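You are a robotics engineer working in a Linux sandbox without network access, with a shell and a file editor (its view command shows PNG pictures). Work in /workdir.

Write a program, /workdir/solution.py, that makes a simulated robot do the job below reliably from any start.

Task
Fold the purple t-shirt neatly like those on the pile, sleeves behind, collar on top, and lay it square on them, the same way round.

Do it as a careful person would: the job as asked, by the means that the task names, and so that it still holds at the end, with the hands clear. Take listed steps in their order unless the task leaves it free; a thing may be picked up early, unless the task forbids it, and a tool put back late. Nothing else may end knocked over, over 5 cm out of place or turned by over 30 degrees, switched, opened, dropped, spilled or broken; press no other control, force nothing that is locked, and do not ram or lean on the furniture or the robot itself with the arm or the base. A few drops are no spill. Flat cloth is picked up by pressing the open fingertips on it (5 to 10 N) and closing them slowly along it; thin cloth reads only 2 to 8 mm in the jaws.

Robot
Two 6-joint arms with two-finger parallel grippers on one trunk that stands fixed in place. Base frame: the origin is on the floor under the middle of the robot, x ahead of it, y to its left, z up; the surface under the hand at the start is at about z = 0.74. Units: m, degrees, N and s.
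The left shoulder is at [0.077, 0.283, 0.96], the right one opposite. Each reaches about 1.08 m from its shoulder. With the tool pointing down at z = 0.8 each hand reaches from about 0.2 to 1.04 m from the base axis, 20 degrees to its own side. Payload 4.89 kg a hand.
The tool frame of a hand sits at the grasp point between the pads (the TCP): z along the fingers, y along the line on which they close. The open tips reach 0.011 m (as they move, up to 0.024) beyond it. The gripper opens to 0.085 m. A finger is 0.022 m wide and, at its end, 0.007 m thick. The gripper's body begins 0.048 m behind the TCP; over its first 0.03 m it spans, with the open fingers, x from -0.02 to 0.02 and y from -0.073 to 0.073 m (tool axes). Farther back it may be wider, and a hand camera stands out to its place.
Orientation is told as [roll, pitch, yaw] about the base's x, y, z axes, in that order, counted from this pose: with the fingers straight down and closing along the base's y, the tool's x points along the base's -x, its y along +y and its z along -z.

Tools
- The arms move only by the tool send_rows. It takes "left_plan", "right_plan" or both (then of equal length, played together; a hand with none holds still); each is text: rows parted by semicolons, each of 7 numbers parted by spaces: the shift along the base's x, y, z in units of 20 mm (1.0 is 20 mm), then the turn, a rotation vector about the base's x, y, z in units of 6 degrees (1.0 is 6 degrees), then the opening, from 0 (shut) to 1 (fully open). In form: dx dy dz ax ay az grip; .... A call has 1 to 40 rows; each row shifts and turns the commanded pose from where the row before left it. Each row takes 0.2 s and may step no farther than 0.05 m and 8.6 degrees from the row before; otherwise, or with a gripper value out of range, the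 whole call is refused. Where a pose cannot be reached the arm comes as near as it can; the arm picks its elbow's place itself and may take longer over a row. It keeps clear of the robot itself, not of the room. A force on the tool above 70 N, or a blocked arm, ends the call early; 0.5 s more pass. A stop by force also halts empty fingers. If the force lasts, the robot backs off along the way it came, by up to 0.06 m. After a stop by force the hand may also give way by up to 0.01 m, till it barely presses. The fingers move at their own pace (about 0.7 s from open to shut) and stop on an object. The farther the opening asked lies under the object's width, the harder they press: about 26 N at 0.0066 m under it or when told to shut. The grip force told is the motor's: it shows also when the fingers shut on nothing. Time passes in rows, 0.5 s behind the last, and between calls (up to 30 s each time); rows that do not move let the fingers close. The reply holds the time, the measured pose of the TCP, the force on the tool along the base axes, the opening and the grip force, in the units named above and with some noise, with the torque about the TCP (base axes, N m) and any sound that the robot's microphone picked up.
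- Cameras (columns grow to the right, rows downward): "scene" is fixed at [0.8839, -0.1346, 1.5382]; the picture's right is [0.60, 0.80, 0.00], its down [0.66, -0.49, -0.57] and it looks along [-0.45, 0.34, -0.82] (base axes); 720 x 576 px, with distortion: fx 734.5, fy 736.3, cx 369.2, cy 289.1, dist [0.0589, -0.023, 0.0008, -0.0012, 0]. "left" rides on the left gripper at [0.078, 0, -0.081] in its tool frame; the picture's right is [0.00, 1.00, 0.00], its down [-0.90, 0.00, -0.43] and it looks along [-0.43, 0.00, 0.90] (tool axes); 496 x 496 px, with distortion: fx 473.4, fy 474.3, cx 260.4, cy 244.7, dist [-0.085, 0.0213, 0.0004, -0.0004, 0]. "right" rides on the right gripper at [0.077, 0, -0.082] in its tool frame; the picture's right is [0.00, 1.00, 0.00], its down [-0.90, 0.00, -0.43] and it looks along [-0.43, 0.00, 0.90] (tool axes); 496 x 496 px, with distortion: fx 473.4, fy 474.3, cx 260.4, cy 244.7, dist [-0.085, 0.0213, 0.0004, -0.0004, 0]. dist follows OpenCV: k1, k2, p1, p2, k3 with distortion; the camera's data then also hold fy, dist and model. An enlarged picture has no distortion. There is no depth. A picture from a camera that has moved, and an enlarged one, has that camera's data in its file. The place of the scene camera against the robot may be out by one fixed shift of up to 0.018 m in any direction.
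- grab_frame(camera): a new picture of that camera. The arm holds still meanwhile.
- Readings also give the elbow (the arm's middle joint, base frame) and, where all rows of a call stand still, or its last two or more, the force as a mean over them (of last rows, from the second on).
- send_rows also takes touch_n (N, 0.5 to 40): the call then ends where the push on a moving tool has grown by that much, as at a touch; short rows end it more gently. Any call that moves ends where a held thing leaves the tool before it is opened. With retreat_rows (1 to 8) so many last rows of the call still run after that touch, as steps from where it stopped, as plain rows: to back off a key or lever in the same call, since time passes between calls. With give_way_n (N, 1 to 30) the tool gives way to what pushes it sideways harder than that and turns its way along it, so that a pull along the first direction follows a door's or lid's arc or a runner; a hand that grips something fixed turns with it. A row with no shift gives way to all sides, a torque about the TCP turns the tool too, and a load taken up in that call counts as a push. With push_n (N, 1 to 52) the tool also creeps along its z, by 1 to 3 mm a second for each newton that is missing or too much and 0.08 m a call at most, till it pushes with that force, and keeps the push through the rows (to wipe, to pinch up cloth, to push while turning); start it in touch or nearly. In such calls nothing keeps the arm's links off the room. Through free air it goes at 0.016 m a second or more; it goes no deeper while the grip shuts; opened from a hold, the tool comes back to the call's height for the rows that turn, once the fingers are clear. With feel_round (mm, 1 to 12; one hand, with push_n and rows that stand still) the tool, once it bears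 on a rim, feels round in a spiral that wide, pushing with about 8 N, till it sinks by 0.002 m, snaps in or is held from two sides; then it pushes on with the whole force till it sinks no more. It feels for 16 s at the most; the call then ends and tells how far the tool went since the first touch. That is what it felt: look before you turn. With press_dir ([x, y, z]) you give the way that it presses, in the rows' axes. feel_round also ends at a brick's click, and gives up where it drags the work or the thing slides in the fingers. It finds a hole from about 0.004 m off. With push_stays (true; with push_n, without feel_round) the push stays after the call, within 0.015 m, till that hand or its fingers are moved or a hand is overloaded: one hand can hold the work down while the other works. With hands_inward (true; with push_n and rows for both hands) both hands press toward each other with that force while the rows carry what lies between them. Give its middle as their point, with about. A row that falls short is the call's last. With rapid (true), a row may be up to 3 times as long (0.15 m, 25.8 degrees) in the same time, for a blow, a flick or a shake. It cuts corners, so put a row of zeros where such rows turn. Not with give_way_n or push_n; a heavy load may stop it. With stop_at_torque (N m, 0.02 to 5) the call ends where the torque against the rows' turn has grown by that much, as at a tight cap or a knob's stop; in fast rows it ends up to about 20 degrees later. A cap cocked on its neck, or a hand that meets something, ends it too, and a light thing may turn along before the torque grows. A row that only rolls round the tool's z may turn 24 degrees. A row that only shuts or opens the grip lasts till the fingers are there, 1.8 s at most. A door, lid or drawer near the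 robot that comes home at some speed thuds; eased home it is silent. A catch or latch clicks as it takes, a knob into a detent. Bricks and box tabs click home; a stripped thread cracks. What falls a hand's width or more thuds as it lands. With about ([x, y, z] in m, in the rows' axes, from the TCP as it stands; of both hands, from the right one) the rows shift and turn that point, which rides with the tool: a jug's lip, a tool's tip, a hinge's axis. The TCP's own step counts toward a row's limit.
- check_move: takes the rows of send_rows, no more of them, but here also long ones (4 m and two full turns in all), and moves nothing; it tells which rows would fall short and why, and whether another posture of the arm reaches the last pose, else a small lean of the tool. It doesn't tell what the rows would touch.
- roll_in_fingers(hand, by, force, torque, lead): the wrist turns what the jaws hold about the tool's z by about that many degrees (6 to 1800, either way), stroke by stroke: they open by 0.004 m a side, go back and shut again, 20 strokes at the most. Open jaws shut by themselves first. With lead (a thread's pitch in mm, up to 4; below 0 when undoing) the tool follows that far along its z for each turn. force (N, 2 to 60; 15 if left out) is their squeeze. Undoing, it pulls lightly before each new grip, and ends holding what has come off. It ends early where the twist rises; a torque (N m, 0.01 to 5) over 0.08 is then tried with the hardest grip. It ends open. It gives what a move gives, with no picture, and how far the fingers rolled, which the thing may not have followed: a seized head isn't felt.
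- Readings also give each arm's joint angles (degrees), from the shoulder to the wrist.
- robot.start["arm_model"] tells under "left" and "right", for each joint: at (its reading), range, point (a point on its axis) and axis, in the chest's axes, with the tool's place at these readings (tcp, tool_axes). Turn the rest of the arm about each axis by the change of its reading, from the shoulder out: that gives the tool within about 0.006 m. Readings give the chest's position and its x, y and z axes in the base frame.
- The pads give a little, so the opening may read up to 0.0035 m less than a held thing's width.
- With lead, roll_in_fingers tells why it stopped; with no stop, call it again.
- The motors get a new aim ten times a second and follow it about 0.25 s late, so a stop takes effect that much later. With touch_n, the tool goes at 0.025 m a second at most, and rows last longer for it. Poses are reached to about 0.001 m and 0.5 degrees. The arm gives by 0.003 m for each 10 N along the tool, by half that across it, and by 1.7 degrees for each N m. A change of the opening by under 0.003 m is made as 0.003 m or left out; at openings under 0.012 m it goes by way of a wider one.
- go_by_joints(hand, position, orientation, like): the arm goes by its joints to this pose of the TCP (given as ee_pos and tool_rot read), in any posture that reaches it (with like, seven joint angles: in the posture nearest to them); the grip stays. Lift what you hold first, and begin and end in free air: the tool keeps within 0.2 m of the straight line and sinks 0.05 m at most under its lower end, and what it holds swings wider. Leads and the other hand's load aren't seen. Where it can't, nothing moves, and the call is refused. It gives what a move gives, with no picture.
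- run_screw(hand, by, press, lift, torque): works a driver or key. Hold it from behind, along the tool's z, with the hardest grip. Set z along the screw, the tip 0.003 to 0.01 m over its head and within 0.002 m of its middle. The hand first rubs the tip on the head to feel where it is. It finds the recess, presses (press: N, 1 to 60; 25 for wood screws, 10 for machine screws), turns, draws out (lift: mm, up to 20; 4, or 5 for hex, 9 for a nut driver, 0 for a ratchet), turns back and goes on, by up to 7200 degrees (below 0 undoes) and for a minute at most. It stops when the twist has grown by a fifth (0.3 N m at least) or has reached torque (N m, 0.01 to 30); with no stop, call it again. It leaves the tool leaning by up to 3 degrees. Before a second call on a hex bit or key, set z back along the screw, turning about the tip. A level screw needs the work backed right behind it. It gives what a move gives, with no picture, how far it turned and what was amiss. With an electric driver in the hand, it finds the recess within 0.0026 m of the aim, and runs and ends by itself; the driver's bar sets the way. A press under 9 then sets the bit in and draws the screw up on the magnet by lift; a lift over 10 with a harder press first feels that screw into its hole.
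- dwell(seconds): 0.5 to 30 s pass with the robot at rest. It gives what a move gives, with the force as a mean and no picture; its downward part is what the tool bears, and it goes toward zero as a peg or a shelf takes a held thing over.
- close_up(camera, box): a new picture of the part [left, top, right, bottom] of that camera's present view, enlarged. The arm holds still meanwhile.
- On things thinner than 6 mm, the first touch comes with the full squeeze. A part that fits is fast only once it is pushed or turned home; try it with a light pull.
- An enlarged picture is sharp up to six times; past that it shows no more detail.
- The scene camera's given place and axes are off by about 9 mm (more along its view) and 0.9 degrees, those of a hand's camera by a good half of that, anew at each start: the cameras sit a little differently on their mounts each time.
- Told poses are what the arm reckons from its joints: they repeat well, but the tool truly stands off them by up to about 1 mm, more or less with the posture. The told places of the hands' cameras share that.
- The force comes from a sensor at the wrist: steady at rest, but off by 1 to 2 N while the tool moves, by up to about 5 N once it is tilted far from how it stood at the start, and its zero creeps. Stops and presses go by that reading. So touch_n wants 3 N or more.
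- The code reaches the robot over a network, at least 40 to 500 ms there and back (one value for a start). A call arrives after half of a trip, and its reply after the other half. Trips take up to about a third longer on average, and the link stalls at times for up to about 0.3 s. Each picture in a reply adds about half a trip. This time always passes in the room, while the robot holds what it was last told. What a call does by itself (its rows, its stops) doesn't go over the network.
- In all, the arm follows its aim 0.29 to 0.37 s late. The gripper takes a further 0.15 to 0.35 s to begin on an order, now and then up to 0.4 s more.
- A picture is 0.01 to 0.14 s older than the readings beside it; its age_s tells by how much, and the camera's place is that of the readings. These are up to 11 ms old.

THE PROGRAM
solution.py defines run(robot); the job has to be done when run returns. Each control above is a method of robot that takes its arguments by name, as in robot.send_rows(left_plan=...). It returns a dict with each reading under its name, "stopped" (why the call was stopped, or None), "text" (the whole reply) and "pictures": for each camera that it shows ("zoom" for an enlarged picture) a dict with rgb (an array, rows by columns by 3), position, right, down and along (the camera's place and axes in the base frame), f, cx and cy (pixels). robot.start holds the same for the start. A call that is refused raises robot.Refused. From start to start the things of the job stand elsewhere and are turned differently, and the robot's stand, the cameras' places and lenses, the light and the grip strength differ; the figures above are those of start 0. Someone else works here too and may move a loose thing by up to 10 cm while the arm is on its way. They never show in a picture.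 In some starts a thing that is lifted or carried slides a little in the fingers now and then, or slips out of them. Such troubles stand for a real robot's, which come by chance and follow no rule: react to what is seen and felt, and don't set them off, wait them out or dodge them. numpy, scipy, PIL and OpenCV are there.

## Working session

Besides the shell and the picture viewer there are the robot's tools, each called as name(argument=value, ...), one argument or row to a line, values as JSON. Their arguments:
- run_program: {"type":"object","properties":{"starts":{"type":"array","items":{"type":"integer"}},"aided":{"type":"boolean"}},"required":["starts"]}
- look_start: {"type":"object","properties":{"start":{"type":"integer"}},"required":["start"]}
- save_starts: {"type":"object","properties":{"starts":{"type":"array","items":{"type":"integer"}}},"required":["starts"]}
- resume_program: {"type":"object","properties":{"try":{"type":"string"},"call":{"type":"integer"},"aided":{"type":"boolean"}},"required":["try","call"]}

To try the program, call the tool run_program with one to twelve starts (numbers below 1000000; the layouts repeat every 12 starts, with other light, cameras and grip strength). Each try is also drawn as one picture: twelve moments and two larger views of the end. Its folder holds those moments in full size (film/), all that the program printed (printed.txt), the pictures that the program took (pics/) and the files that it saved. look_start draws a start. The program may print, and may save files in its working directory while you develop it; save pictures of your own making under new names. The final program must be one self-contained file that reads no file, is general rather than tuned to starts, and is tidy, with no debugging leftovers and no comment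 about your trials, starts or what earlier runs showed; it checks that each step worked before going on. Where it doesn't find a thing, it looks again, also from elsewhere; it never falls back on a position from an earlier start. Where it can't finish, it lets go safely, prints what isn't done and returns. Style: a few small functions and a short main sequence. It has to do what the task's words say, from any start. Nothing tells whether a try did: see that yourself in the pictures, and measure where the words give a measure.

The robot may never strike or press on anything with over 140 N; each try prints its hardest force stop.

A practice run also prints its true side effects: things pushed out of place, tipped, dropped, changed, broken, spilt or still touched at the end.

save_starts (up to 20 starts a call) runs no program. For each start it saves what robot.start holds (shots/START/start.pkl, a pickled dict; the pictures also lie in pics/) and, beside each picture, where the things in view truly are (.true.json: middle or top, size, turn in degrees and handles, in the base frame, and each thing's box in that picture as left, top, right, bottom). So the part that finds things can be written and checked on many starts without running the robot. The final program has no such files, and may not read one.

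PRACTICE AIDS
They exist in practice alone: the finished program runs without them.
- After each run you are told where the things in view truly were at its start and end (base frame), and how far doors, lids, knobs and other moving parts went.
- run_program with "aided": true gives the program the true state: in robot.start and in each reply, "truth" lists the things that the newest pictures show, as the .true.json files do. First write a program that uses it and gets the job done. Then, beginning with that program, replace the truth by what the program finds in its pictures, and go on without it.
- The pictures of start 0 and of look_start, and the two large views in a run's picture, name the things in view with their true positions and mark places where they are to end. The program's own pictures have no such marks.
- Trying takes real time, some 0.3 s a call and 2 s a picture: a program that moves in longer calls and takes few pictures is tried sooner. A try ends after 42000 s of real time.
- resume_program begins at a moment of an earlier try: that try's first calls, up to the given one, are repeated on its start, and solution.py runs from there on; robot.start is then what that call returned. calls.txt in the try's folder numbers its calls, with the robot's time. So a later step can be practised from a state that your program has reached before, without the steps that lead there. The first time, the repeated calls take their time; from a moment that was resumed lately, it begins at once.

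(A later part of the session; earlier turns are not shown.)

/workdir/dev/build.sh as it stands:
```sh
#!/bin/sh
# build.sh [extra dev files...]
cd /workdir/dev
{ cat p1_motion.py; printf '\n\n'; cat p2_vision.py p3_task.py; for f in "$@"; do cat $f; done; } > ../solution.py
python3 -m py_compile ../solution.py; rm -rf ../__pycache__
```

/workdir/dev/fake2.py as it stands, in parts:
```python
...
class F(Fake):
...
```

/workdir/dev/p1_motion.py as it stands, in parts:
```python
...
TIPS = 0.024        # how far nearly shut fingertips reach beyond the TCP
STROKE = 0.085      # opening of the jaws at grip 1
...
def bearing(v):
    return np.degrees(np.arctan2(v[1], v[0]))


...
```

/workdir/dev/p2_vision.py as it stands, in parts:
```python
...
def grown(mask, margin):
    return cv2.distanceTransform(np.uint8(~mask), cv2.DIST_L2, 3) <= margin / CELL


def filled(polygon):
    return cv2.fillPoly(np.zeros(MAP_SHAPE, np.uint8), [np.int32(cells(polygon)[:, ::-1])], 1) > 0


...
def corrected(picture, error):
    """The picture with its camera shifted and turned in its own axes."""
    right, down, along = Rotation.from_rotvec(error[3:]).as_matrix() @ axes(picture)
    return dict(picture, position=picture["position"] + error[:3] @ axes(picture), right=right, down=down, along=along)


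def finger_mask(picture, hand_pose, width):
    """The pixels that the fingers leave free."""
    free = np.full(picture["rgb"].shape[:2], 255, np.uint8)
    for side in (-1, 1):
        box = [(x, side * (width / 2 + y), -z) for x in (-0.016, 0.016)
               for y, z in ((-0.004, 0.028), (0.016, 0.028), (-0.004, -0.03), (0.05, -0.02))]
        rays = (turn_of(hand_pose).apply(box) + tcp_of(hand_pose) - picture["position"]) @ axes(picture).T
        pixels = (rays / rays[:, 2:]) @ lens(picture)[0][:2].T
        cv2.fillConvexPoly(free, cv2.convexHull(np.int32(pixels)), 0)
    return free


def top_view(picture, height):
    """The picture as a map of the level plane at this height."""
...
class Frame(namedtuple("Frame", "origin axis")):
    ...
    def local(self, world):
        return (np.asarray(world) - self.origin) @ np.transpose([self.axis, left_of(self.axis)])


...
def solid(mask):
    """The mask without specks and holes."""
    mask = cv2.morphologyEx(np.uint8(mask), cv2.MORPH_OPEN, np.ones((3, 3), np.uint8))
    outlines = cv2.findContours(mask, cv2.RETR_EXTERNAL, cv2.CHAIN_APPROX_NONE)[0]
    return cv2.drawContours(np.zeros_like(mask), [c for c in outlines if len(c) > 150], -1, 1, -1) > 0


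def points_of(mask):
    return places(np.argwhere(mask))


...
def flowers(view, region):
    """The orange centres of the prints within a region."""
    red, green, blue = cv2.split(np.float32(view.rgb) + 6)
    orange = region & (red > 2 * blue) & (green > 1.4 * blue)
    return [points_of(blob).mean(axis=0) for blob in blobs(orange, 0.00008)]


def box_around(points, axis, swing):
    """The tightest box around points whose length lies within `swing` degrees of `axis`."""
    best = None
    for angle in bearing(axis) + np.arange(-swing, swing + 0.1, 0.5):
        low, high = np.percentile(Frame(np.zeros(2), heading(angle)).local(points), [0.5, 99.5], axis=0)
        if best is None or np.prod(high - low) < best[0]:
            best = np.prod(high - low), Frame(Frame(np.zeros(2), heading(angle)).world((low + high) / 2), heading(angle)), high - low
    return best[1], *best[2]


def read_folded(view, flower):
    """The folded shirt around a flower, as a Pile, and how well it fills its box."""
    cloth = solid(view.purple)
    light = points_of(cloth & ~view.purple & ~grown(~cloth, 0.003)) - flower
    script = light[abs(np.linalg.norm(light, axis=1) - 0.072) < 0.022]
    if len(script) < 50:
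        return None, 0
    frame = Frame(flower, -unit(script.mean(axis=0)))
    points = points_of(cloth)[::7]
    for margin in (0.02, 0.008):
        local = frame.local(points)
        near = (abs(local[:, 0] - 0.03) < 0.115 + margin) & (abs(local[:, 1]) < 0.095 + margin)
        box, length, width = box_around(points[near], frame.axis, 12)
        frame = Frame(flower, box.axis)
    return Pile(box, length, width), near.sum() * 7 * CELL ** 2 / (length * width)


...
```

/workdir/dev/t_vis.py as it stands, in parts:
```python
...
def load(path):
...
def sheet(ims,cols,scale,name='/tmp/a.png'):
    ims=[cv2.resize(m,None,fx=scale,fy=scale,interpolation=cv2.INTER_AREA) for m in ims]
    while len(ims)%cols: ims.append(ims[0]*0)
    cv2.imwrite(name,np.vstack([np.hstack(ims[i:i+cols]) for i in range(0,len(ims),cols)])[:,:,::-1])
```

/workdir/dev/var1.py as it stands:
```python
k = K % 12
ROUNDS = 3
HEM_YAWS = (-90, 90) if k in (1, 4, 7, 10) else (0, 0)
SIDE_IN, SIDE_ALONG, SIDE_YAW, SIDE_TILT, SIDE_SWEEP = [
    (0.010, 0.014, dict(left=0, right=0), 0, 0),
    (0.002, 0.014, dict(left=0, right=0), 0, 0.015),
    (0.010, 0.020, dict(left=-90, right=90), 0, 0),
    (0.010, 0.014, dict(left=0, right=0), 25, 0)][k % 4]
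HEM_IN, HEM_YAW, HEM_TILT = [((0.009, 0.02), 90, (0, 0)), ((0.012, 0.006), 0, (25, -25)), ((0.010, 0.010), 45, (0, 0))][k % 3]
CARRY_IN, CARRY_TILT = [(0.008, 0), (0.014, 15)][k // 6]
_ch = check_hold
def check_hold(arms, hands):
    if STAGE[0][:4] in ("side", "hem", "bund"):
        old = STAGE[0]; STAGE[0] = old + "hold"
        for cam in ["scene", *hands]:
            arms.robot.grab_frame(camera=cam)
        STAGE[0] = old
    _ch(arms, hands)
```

View /tmp/a.png

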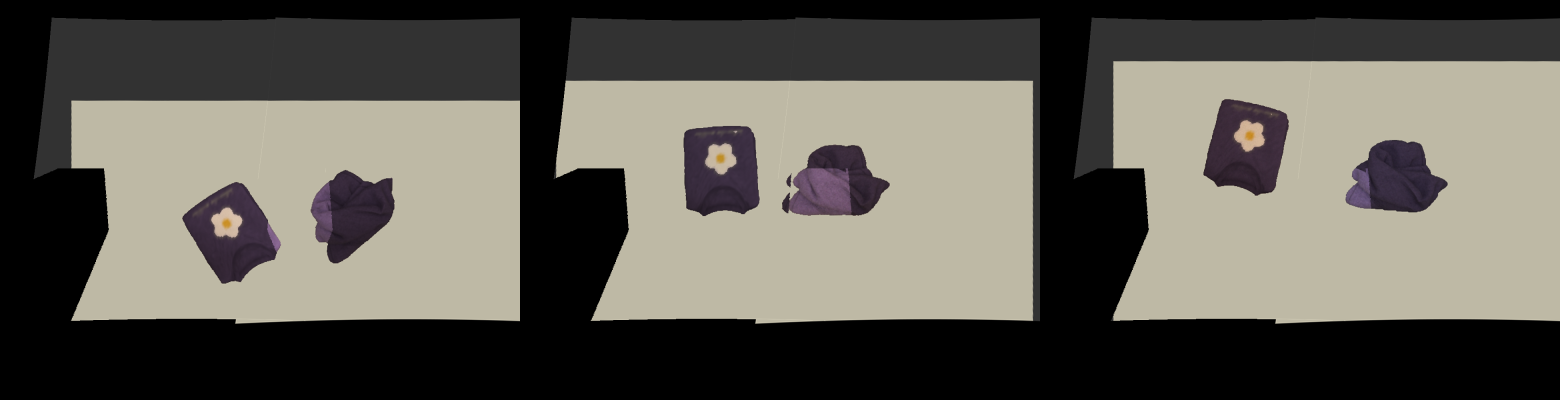

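```bash
cd /workdir/dev; python3 - <<'E'
exec(open('t_vis.py').read())
P=[load(f[:-4]) for f in sorted(glob.glob(f'/tmp/fake_start3/v*.png'))]
ims=[]
for p in P[:2]:
    v=top_view(p,0.77); im=v.rgb.copy(); im[v.purple]//=2; im[~v.seen]=(255,0,0); ims.append(im[100:1100,400:1700])
    ims.append(np.pad(cv2.resize(p['rgb']//2+(p['free']//2)[...,None],(1000,1000)),((0,0),(0,300),(0,0))))
sheet(ims,4,0.3)
print(cv2.__version__)
E
sed -n '/^def top_view/,/^def features/p' p2_vision.py
```

```text
4.12.0
def top_view(picture, height):
    """The picture as a map of the level plane at this height."""
    to_ray = axes(picture) @ np.column_stack([(0, CELL, 0), (CELL, 0, 0), np.append(ORIGIN, height) - picture["position"]])
    u, v = cv2.initUndistortRectifyMap(*lens(picture), None, np.linalg.inv(to_ray), MAP_SHAPE[::-1], cv2.CV_32FC1)
    red, green, blue = cv2.split(np.log(cv2.GaussianBlur(np.float32(picture["rgb"]), (0, 0), 0.8) + 6))
    magenta = red + blue - 2 * green
    magenta -= np.percentile(magenta[(picture["free"] > 0) & (green >= np.percentile(green[picture["free"] > 0], 70))], 30)
    purple = np.float32((magenta > 0.2) & (blue > red - 0.25))
    seen = cv2.remap(picture["free"], u, v, cv2.INTER_LINEAR) == 255
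    return View(cv2.remap(picture["rgb"], u, v, cv2.INTER_CUBIC), seen, seen & (cv2.remap(purple, u, v, cv2.INTER_LINEAR) > 0.5))


def mosaic(pictures, height):
    """One map from several pictures; the earlier ones count where they overlap."""
    rgb, seen, purple = top_view(pictures[0], height)
    for picture in pictures[1:]:
        view = top_view(picture, height)
        new = view.seen & ~seen
        rgb[new], seen[new], purple[new] = view.rgb[new], True, view.purple[new]
    return View(rgb, seen, purple)


def features(picture):
```

View /tmp/a.png

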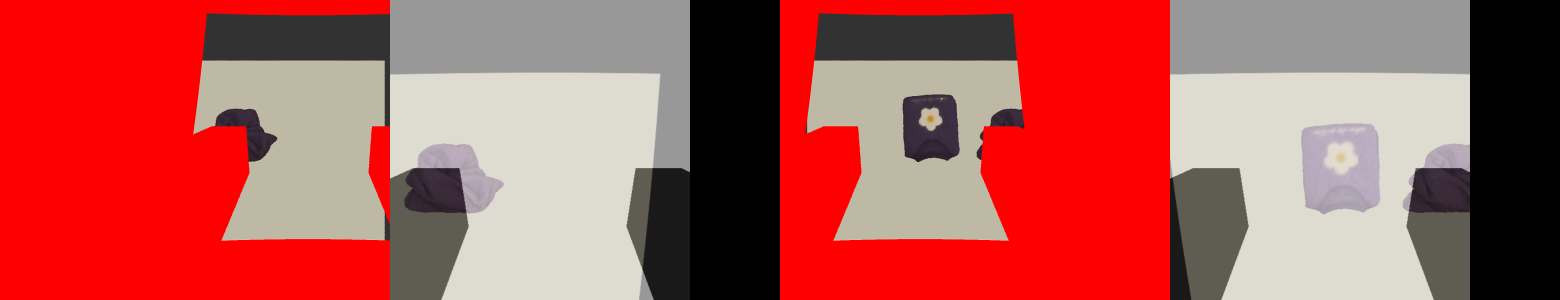

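```bash
cd /workdir/dev; python3 - <<'E'
s=open('p2_vision.py').read()
s=s.replace('''    for side in (-1, 1):
        box = [(x, side * (width / 2 + y), -z) for x in (-0.016, 0.016)
               for y, z in ((-0.004, 0.028), (0.016, 0.028), (-0.004, -0.03), (0.05, -0.02))]''','''    tip = TIPS + 0.003 - 0.013 * (width / STROKE) ** 2
    for side in (-1, 1):
        box = [(x, side * (width / 2 + y), -z) for x in (-0.014, 0.014)
               for y, z in ((-0.003, tip), (0.014, tip), (-0.003, -0.03), (0.05, -0.02))]''')
s=s.replace('''def box_around(''','''def print_on(view, cloth):
    """The white print on a piece of cloth."""
    _, green, blue = cv2.split(cv2.GaussianBlur(np.float32(view.rgb), (0, 0), 1.5) + 6)
    return (green / blue > 1.13 * np.median((green / blue)[cloth & view.purple])) & ~grown(~cloth, 0.006)


def box_around(''')
s=s.replace('''    light = points_of(cloth & ~view.purple & ~grown(~cloth, 0.003)) - flower
''','''    light = points_of(print_on(view, cloth & grown(filled([flower]), 0.12))) - flower
''')
open('p2_vision.py','w').write(s)
E
python3 - <<'E'
exec(open('t_vis.py').read())
import pickle
ims=[]
for s in (144,1,2,3,4,5,6,7,8,9,10,11):
    d=f'../runs/005_start{s}/'; E=pickle.load(open(d+'E.pkl','rb'))
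    T=[t for t in json.load(open(d+'truth.json')) if 'size' in t and 'fold' in t['name']]; T=max(T,key=lambda t:t['centre'][2])
    out=[]
    for n in ('pile0','survR'):
        p=corrected(load(glob.glob(d+f'v*{n}.png')[0][:-4]),E['right'])
        v=top_view(p,0.772); F=flowers(v,solid(v.purple))
        pile,fill=read_folded(v,F[0]) if F else (None,0)
        out.append(pile and (np.round(pile.frame.local(T['centre'][:2]),3).tolist(),round(float(bearing(pile.frame.axis)-90-T['yaw']),1),'%.3f %.3f %.2f'%(pile.length,pile.width,fill)))
        if n=='survR':
            im=v.rgb.copy(); im[~v.seen]//=3; im[print_on(v,solid(v.purple))]=(0,255,0); ims.append(im[150:950,300:1300])
    print(s,out)
sheet(ims,4,0.38)
E
./build.sh hooks.py var1.py; for l in 1 2 3 4 5 6 7 8 9 10 11; do echo == $l; python3 fake2.py $l 2>&1 | grep -v 'side\|## hem\|stack\|frame F' | cut -c1-200 | sed 's/np.float64//g' | tail -4; done
```

```text
144 [([0.005, -0.001], 0.2, '0.213 0.179 0.99'), ([0.006, -0.002], -1.0, '0.213 0.179 0.99')]
1 [([0.004, -0.001], -0.3, '0.212 0.179 0.99'), ([0.006, -0.001], -0.9, '0.216 0.181 0.99')]
2 [([0.001, -0.0], -0.0, '0.213 0.177 0.99'), ([0.001, 0.001], 0.0, '0.213 0.178 0.99')]
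3 [([0.003, -0.003], -0.1, '0.213 0.178 0.99'), ([0.003, -0.002], 0.6, '0.213 0.179 0.99')]
4 [([0.002, -0.003], -0.3, '0.212 0.178 0.99'), ([0.002, -0.004], -0.5, '0.212 0.179 0.99')]
5 [([0.004, -0.001], -0.8, '0.212 0.178 1.00'), ([0.003, -0.02], 1.2, '0.215 0.157 0.99')]
6 [([0.001, -0.001], 0.2, '0.212 0.178 0.99'), ([0.001, -0.001], 0.7, '0.213 0.178 0.99')]
7 [([0.003, -0.001], -1.4, '0.210 0.177 0.99'), ([0.002, -0.001], -0.6, '0.211 0.181 0.99')]
8 [([0.005, -0.001], -0.4, '0.212 0.178 0.99'), None]
9 [([0.004, -0.0], 0.3, '0.212 0.178 0.99'), ([0.005, 0.001], -0.8, '0.212 0.178 0.99')]
10 [([0.005, -0.0], -0.8, '0.212 0.177 1.00'), ([0.005, -0.002], -0.3, '0.213 0.179 0.99')]
11 [([0.004, -0.002], 0.3, '0.213 0.179 1.00'), ([0.005, -0.002], -0.3, '0.213 0.180 0.99')]
== 1
## spread 2 [0.308 0.943 0.999] False
## bundle 0.20477947047800704 0.17770850023151272 -0.39298038072648006
## done
[103 send5 t=157.4 real=5] l: [0.42, 0.4
== 2
## spread 2 [0.31  0.943 0.994] False
## bundle 0.20487174991860713 0.17793401766807046 -0.2180394349027122
## done
[99 send6 t=151.2 real=6] l: [0.42, 0.42
== 3
## spread 2 [0.309 0.945 0.999] False
## bundle 0.20421937910727728 0.17788477063256414 0.10460939895530151
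## done
[103 send6 t=153.8 real=6] l: [0.42, 0.4
== 4
## spread 2 [0.308 0.942 0.992] False
## bundle 0.20481507404292132 0.17802261942426967 0.27435398465993527
## done
[101 send6 t=151.3 real=6] l: [0.42, 0.4
== 5
## spread 2 [0.306 0.945 1.   ] False
## bundle 0.20471362814476002 0.17690575489544735 -1.0176419763328444
## done
[103 send6 t=155.0 real=6] l: [0.42, 0.4
== 6
## spread 2 [0.308 0.943 0.996] False
## bundle 0.20423103789744357 0.17854838530503453 -0.5779504166489934
## done
[103 send6 t=155.8 real=6] l: [0.42, 0.4
== 7
## spread 2 [0.308 0.945 1.   ] False
## bundle 0.205000162266174 0.17704335134491583 -0.0021148108937484424
## done
[103 send6 t=152.4 real=6] l: [0.42, 0.4
== 8
## spread 2 [0.307 0.94  0.997] False
## bundle 0.20502551716124962 0.17715379495694658 0.31930695297598066
## done
[99 send6 t=148.0 real=5] l: [0.42, 0.42
== 9
## spread 2 [0.306 0.944 0.996] False
## bundle 0.20644797842744889 0.17665719362524582 1.2595772584022271
## done
[103 send6 t=156.8 real=5] l: [0.42, 0.4
== 10
## spread 2 [0.309 0.943 0.99 ] False
## bundle 0.20511961562504366 0.17824408803925468 -0.6743282927529887
## done
[103 send6 t=153.4 real=5] l: [0.42, 0.4
== 11
## spread 2 [0.309 0.942 1.   ] False
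## bundle 0.20474687317209073 0.17762964248025012 -0.4911591421254162
## done
[103 send6 t=151.4 real=5] l: [0.42, 0.4
```

View /tmp/a.png

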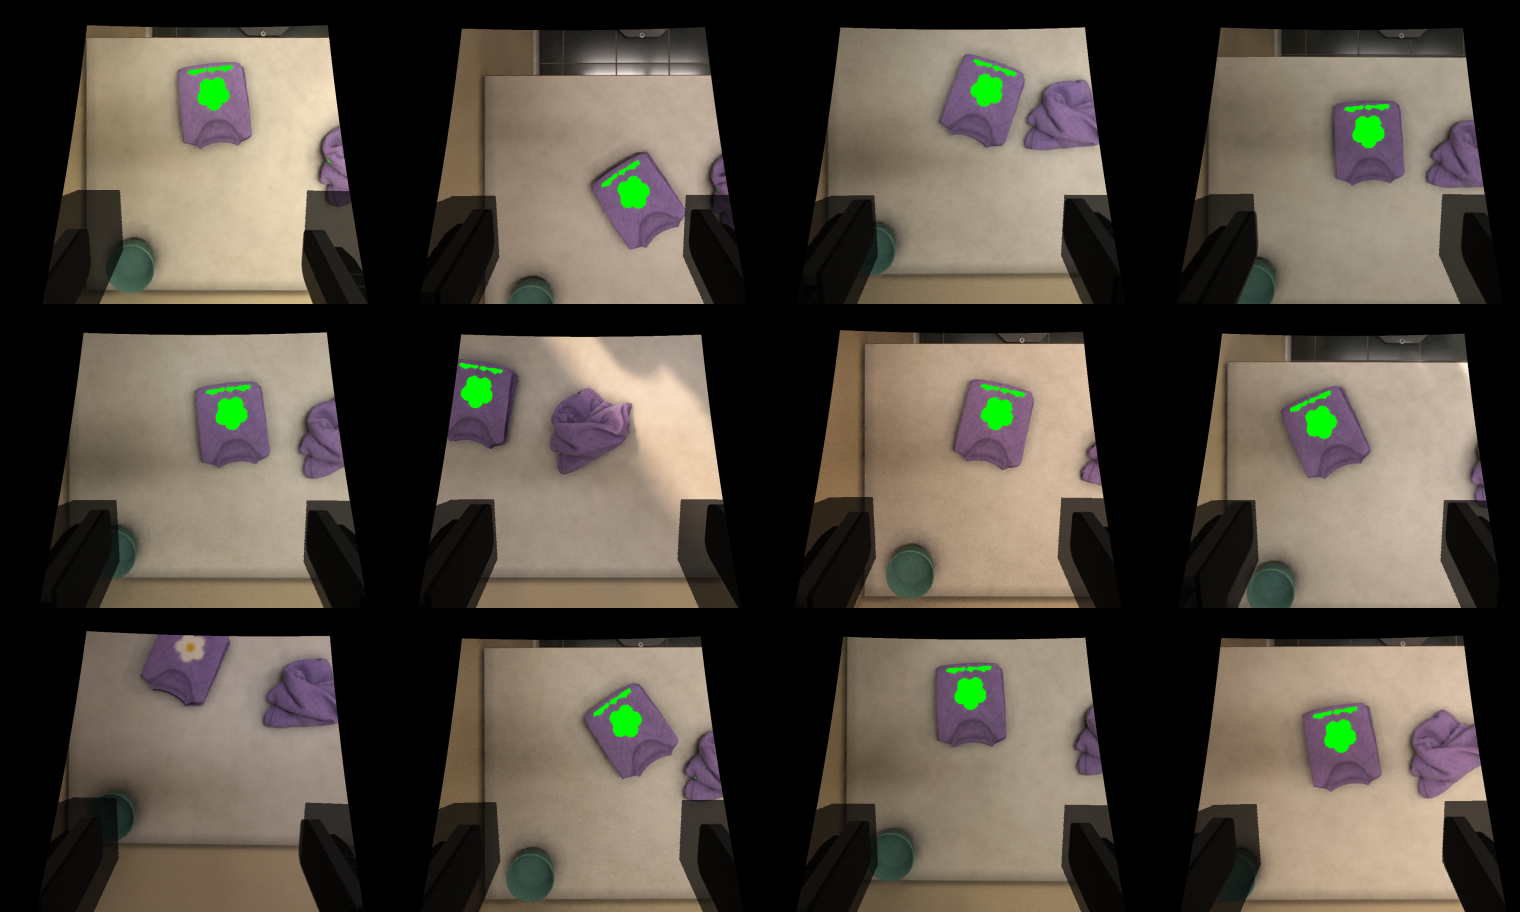

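run_program(
  starts=[156,157,158,159,160,161,162,163,164,165,166,167],
  aided=true,
)

```text
start 156: the program ran to its end; ended at 137 s after 60 calls; force stops 0; side effects: none; picture: runs/007_start156/film.png
truly, at the start (base frame, m): purple t-shirt middle [0.683, 0.095, 0.766], its own corners (two of the hem, then the upper outer ends) [[0.702, 0.094, 0.741], [0.652, 0.138, 0.741], [0.62, 0.166, 0.745], [0.768, 0.045, 0.741]], the middle of its top edge [0.647, 0.204, 0.741], 24% lying open; folded purple t-shirt middle [0.53, -0.288, 0.771], turned -84.0 degrees; folded purple t-shirt middle [0.542, -0.279, 0.75], turned -86.0 degrees
truly, at the end (base frame, m): purple t-shirt middle [0.605, 0.064, 0.745], its own corners (two of the hem, then the upper outer ends) [[0.382, -0.084, 0.744], [0.392, 0.195, 0.742], [0.689, 0.202, 0.741], [0.676, -0.087, 0.741]], the middle of its top edge [0.807, 0.068, 0.742], 90% lying open; folded purple t-shirt middle [0.53, -0.288, 0.771], turned -84.0 degrees; folded purple t-shirt middle [0.542, -0.279, 0.75], turned -86.0 degrees

start 157: the program ran to its end; ended at 129 s after 60 calls; force stops 0; side effects: none; picture: runs/007_start157/film.png
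truly, at the start (base frame, m): purple t-shirt middle [0.747, 0.122, 0.766], its own corners (two of the hem, then the upper outer ends) [[0.766, 0.124, 0.741], [0.711, 0.162, 0.741], [0.676, 0.185, 0.745], [0.838, 0.084, 0.741]], the middle of its top edge [0.698, 0.227, 0.741], 24% lying open; folded purple t-shirt middle [0.783, -0.168, 0.771], turned -57.0 degrees; folded purple t-shirt middle [0.788, -0.163, 0.75], turned -60.0 degrees
truly, at the end (base frame, m): purple t-shirt middle [0.68, 0.202, 0.748], its own corners (two of the hem, then the upper outer ends) [[0.483, 0.087, 0.747], [0.463, 0.312, 0.742], [0.729, 0.325, 0.741], [0.792, 0.061, 0.741]], the middle of its top edge [0.874, 0.229, 0.756], 78% lying open; folded purple t-shirt middle [0.783, -0.168, 0.771], turned -57.0 degrees; folded purple t-shirt middle [0.788, -0.163, 0.75], turned -60.0 degrees

start 158: the program ran to its end; ended at 175 s after 92 calls; force stops 0; side effects: none; picture: runs/007_start158/film.png
truly, at the start (base frame, m): purple t-shirt middle [0.566, -0.033, 0.766], its own corners (two of the hem, then the upper outer ends) [[0.582, -0.043, 0.741], [0.56, 0.02, 0.741], [0.545, 0.059, 0.745], [0.617, -0.118, 0.741]], the middle of its top edge [0.587, 0.08, 0.741], 24% lying open; folded purple t-shirt middle [0.516, -0.263, 0.771], turned -109.0 degrees; folded purple t-shirt middle [0.525, -0.26, 0.75], turned -112.0 degrees
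truly, at the end (base frame, m): purple t-shirt middle [0.658, 0.107, 0.759], its own corners (two of the hem, then the upper outer ends) [[0.758, 0.023, 0.75], [0.752, 0.159, 0.76], [0.687, 0.156, 0.75], [0.634, 0.098, 0.757]], the middle of its top edge [0.755, 0.102, 0.742], 19% lying open; folded purple t-shirt middle [0.516, -0.263, 0.771], turned -109.0 degrees; folded purple t-shirt middle [0.525, -0.26, 0.75], turned -112.0 degrees

start 159: the program ran to its end; ended at 169 s after 94 calls; force stops 0; side effects: none; picture: runs/007_start159/film.png
truly, at the start (base frame, m): purple t-shirt middle [0.67, 0.031, 0.766], its own corners (two of the hem, then the upper outer ends) [[0.686, 0.019, 0.741], [0.669, 0.084, 0.741], [0.658, 0.125, 0.745], [0.713, -0.058, 0.741]], the middle of its top edge [0.702, 0.141, 0.741], 24% lying open; folded purple t-shirt middle [0.626, -0.251, 0.771], turned -87.0 degrees; folded purple t-shirt middle [0.638, -0.245, 0.75], turned -89.0 degrees
truly, at the end (base frame, m): purple t-shirt middle [0.724, 0.111, 0.754], its own corners (two of the hem, then the upper outer ends) [[0.844, 0.096, 0.749], [0.837, 0.17, 0.747], [0.706, 0.138, 0.767], [0.702, 0.111, 0.749]], the middle of its top edge [0.828, 0.1, 0.741], 26% lying open

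start 160: the program ran to its end; ended at 173 s after 94 calls; force stops 0; side effects: none; picture: runs/007_start160/film.png
truly, at the start (base frame, m): purple t-shirt middle [0.604, 0.044, 0.766], its own corners (two of the hem, then the upper outer ends) [[0.623, 0.04, 0.741], [0.581, 0.092, 0.741], [0.554, 0.125, 0.745], [0.68, -0.019, 0.741]], the middle of its top edge [0.588, 0.158, 0.741], 24% lying open; folded purple t-shirt middle [0.567, -0.243, 0.771], turned -83.0 degrees; folded purple t-shirt middle [0.579, -0.233, 0.75], turned -86.0 degrees
truly, at the end (base frame, m): purple t-shirt middle [0.649, 0.116, 0.756], its own corners (two of the hem, then the upper outer ends) [[0.774, 0.125, 0.746], [0.731, 0.196, 0.743], [0.632, 0.132, 0.757], [0.649, 0.062, 0.756]], the middle of its top edge [0.752, 0.118, 0.742], 26% lying open; folded purple t-shirt middle [0.567, -0.243, 0.771], turned -83.0 degrees

start 161: the program ran to its end; ended at 136 s after 60 calls; force stops 0; side effects: none; picture: runs/007_start161/film.png
truly, at the start (base frame, m): purple t-shirt middle [0.587, -0.306, 0.766], its own corners (two of the hem, then the upper outer ends) [[0.606, -0.307, 0.741], [0.559, -0.26, 0.741], [0.528, -0.231, 0.745], [0.67, -0.36, 0.741]], the middle of its top edge [0.558, -0.194, 0.741], 24% lying open; folded purple t-shirt middle [0.512, -0.6, 0.771], turned -100.0 degrees; folded purple t-shirt middle [0.522, -0.602, 0.75], turned -103.0 degrees
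truly, at the end (base frame, m): purple t-shirt middle [0.57, 0.003, 0.747], its own corners (two of the hem, then the upper outer ends) [[0.348, -0.127, 0.742], [0.351, 0.107, 0.742], [0.621, 0.154, 0.741], [0.65, -0.148, 0.741]], the middle of its top edge [0.765, 0.016, 0.742], 83% lying open

start 162: the program ran to its end; ended at 156 s after 84 calls; force stops 0; side effects: none; picture: runs/007_start162/film.png
truly, at the start (base frame, m): purple t-shirt middle [0.657, 0.128, 0.766], its own corners (two of the hem, then the upper outer ends) [[0.672, 0.116, 0.741], [0.659, 0.182, 0.741], [0.651, 0.223, 0.745], [0.695, 0.037, 0.741]], the middle of its top edge [0.696, 0.237, 0.741], 24% lying open; folded purple t-shirt middle [0.566, -0.235, 0.771], turned -103.0 degrees; folded purple t-shirt middle [0.576, -0.235, 0.75], turned -106.0 degrees
truly, at the end (base frame, m): purple t-shirt middle [0.585, 0.143, 0.753], its own corners (two of the hem, then the upper outer ends) [[0.374, 0.094, 0.759], [0.386, 0.175, 0.748], [0.661, 0.135, 0.766], [0.663, 0.137, 0.748]], the middle of its top edge [0.783, 0.138, 0.742], 35% lying open; folded purple t-shirt middle [0.566, -0.235, 0.771], turned -103.0 degrees

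start 163: the program ran to its end; ended at 123 s after 60 calls; force stops 0; side effects: none; picture: runs/007_start163/film.png
truly, at the start (base frame, m): purple t-shirt middle [0.681, 0.133, 0.766], its own corners (two of the hem, then the upper outer ends) [[0.699, 0.13, 0.741], [0.656, 0.181, 0.741], [0.629, 0.213, 0.745], [0.758, 0.072, 0.741]], the middle of its top edge [0.661, 0.247, 0.741], 24% lying open; folded purple t-shirt middle [0.59, -0.363, 0.771], turned -66.0 degrees; folded purple t-shirt middle [0.597, -0.357, 0.75], turned -69.0 degrees
truly, at the end (base frame, m): purple t-shirt middle [0.615, -0.018, 0.746], its own corners (two of the hem, then the upper outer ends) [[0.433, -0.161, 0.742], [0.421, 0.146, 0.747], [0.72, 0.129, 0.741], [0.689, -0.176, 0.741]], the middle of its top edge [0.807, -0.036, 0.742], 83% lying open; folded purple t-shirt middle [0.59, -0.363, 0.771], turned -66.0 degrees; folded purple t-shirt middle [0.597, -0.357, 0.75], turned -69.0 degrees

start 164: the program ran to its end; ended at 173 s after 94 calls; force stops 0; side effects: none; picture: runs/007_start164/film.png
truly, at the start (base frame, m): purple t-shirt middle [0.484, -0.038, 0.766], its own corners (two of the hem, then the upper outer ends) [[0.5, -0.048, 0.741], [0.478, 0.015, 0.741], [0.463, 0.055, 0.745], [0.535, -0.123, 0.741]], the middle of its top edge [0.505, 0.075, 0.741], 24% lying open; peg bowl middle [0.795, -0.55, 0.766], turned 90.0 degrees; folded purple t-shirt middle [0.384, -0.367, 0.771], turned -114.0 degrees; folded purple t-shirt middle [0.394, -0.362, 0.75], turned -116.0 degrees
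truly, at the end (base frame, m): purple t-shirt middle [0.663, 0.004, 0.755], its own corners (two of the hem, then the upper outer ends) [[0.798, -0.029, 0.743], [0.789, 0.05, 0.747], [0.669, 0.067, 0.754], [0.658, -0.044, 0.749]], the middle of its top edge [0.76, -0.002, 0.749], 25% lying open; folded purple t-shirt middle [0.384, -0.367, 0.771], turned -114.0 degrees; folded purple t-shirt middle [0.394, -0.362, 0.75], turned -116.0 degrees

start 165: the program ran to its end; ended at 142 s after 60 calls; force stops 0; side effects: none; picture: runs/007_start165/film.png
truly, at the start (base frame, m): purple t-shirt middle [0.675, 0.068, 0.766], its own corners (two of the hem, then the upper outer ends) [[0.692, 0.06, 0.741], [0.663, 0.12, 0.741], [0.645, 0.158, 0.745], [0.734, -0.011, 0.741]], the middle of its top edge [0.685, 0.183, 0.741], 24% lying open; folded purple t-shirt middle [0.576, -0.186, 0.771], turned -56.0 degrees; folded purple t-shirt middle [0.58, -0.18, 0.75], turned -58.0 degrees
truly, at the end (base frame, m): purple t-shirt middle [0.596, 0.191, 0.745], its own corners (two of the hem, then the upper outer ends) [[0.372, 0.039, 0.742], [0.381, 0.338, 0.755], [0.683, 0.36, 0.741], [0.659, 0.01, 0.741]], the middle of its top edge [0.801, 0.187, 0.742], 92% lying open; folded purple t-shirt middle [0.576, -0.186, 0.771], turned -56.0 degrees; folded purple t-shirt middle [0.58, -0.18, 0.75], turned -58.0 degrees

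start 166: the program ran to its end; ended at 173 s after 94 calls; force stops 0; side effects: none; picture: runs/007_start166/film.png
truly, at the start (base frame, m): purple t-shirt middle [0.593, 0.093, 0.766], its own corners (two of the hem, then the upper outer ends) [[0.611, 0.087, 0.741], [0.574, 0.143, 0.741], [0.551, 0.178, 0.745], [0.662, 0.023, 0.741]], the middle of its top edge [0.587, 0.208, 0.741], 24% lying open; folded purple t-shirt middle [0.507, -0.298, 0.771], turned -87.0 degrees; folded purple t-shirt middle [0.518, -0.292, 0.75], turned -90.0 degrees
truly, at the end (base frame, m): purple t-shirt middle [0.625, 0.037, 0.759], its own corners (two of the hem, then the upper outer ends) [[0.678, -0.05, 0.742], [0.715, 0.107, 0.766], [0.642, 0.024, 0.763], [0.664, 0.021, 0.754]], the middle of its top edge [0.741, 0.026, 0.742], 21% lying open; folded purple t-shirt middle [0.507, -0.298, 0.771], turned -87.0 degrees; folded purple t-shirt middle [0.518, -0.292, 0.75], turned -90.0 degrees

start 167: the program ran to its end; ended at 164 s after 94 calls; force stops 0; side effects: none; picture: runs/007_start167/film.png
truly, at the start (base frame, m): purple t-shirt middle [0.638, -0.04, 0.766], its own corners (two of the hem, then the upper outer ends) [[0.657, -0.04, 0.741], [0.606, 0.003, 0.741], [0.574, 0.03, 0.745], [0.724, -0.088, 0.741]], the middle of its top edge [0.6, 0.069, 0.741], 24% lying open; folded purple t-shirt middle [0.618, -0.321, 0.771], turned -80.0 degrees; folded purple t-shirt middle [0.629, -0.309, 0.75], turned -83.0 degrees
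truly, at the end (base frame, m): purple t-shirt middle [0.705, 0.024, 0.755], its own corners (two of the hem, then the upper outer ends) [[0.831, -0.008, 0.746], [0.85, 0.077, 0.742], [0.695, 0.073, 0.751], [0.689, -0.05, 0.752]], the middle of its top edge [0.794, 0.022, 0.744], 26% lying open; folded purple t-shirt middle [0.618, -0.321, 0.771], turned -80.0 degrees
```

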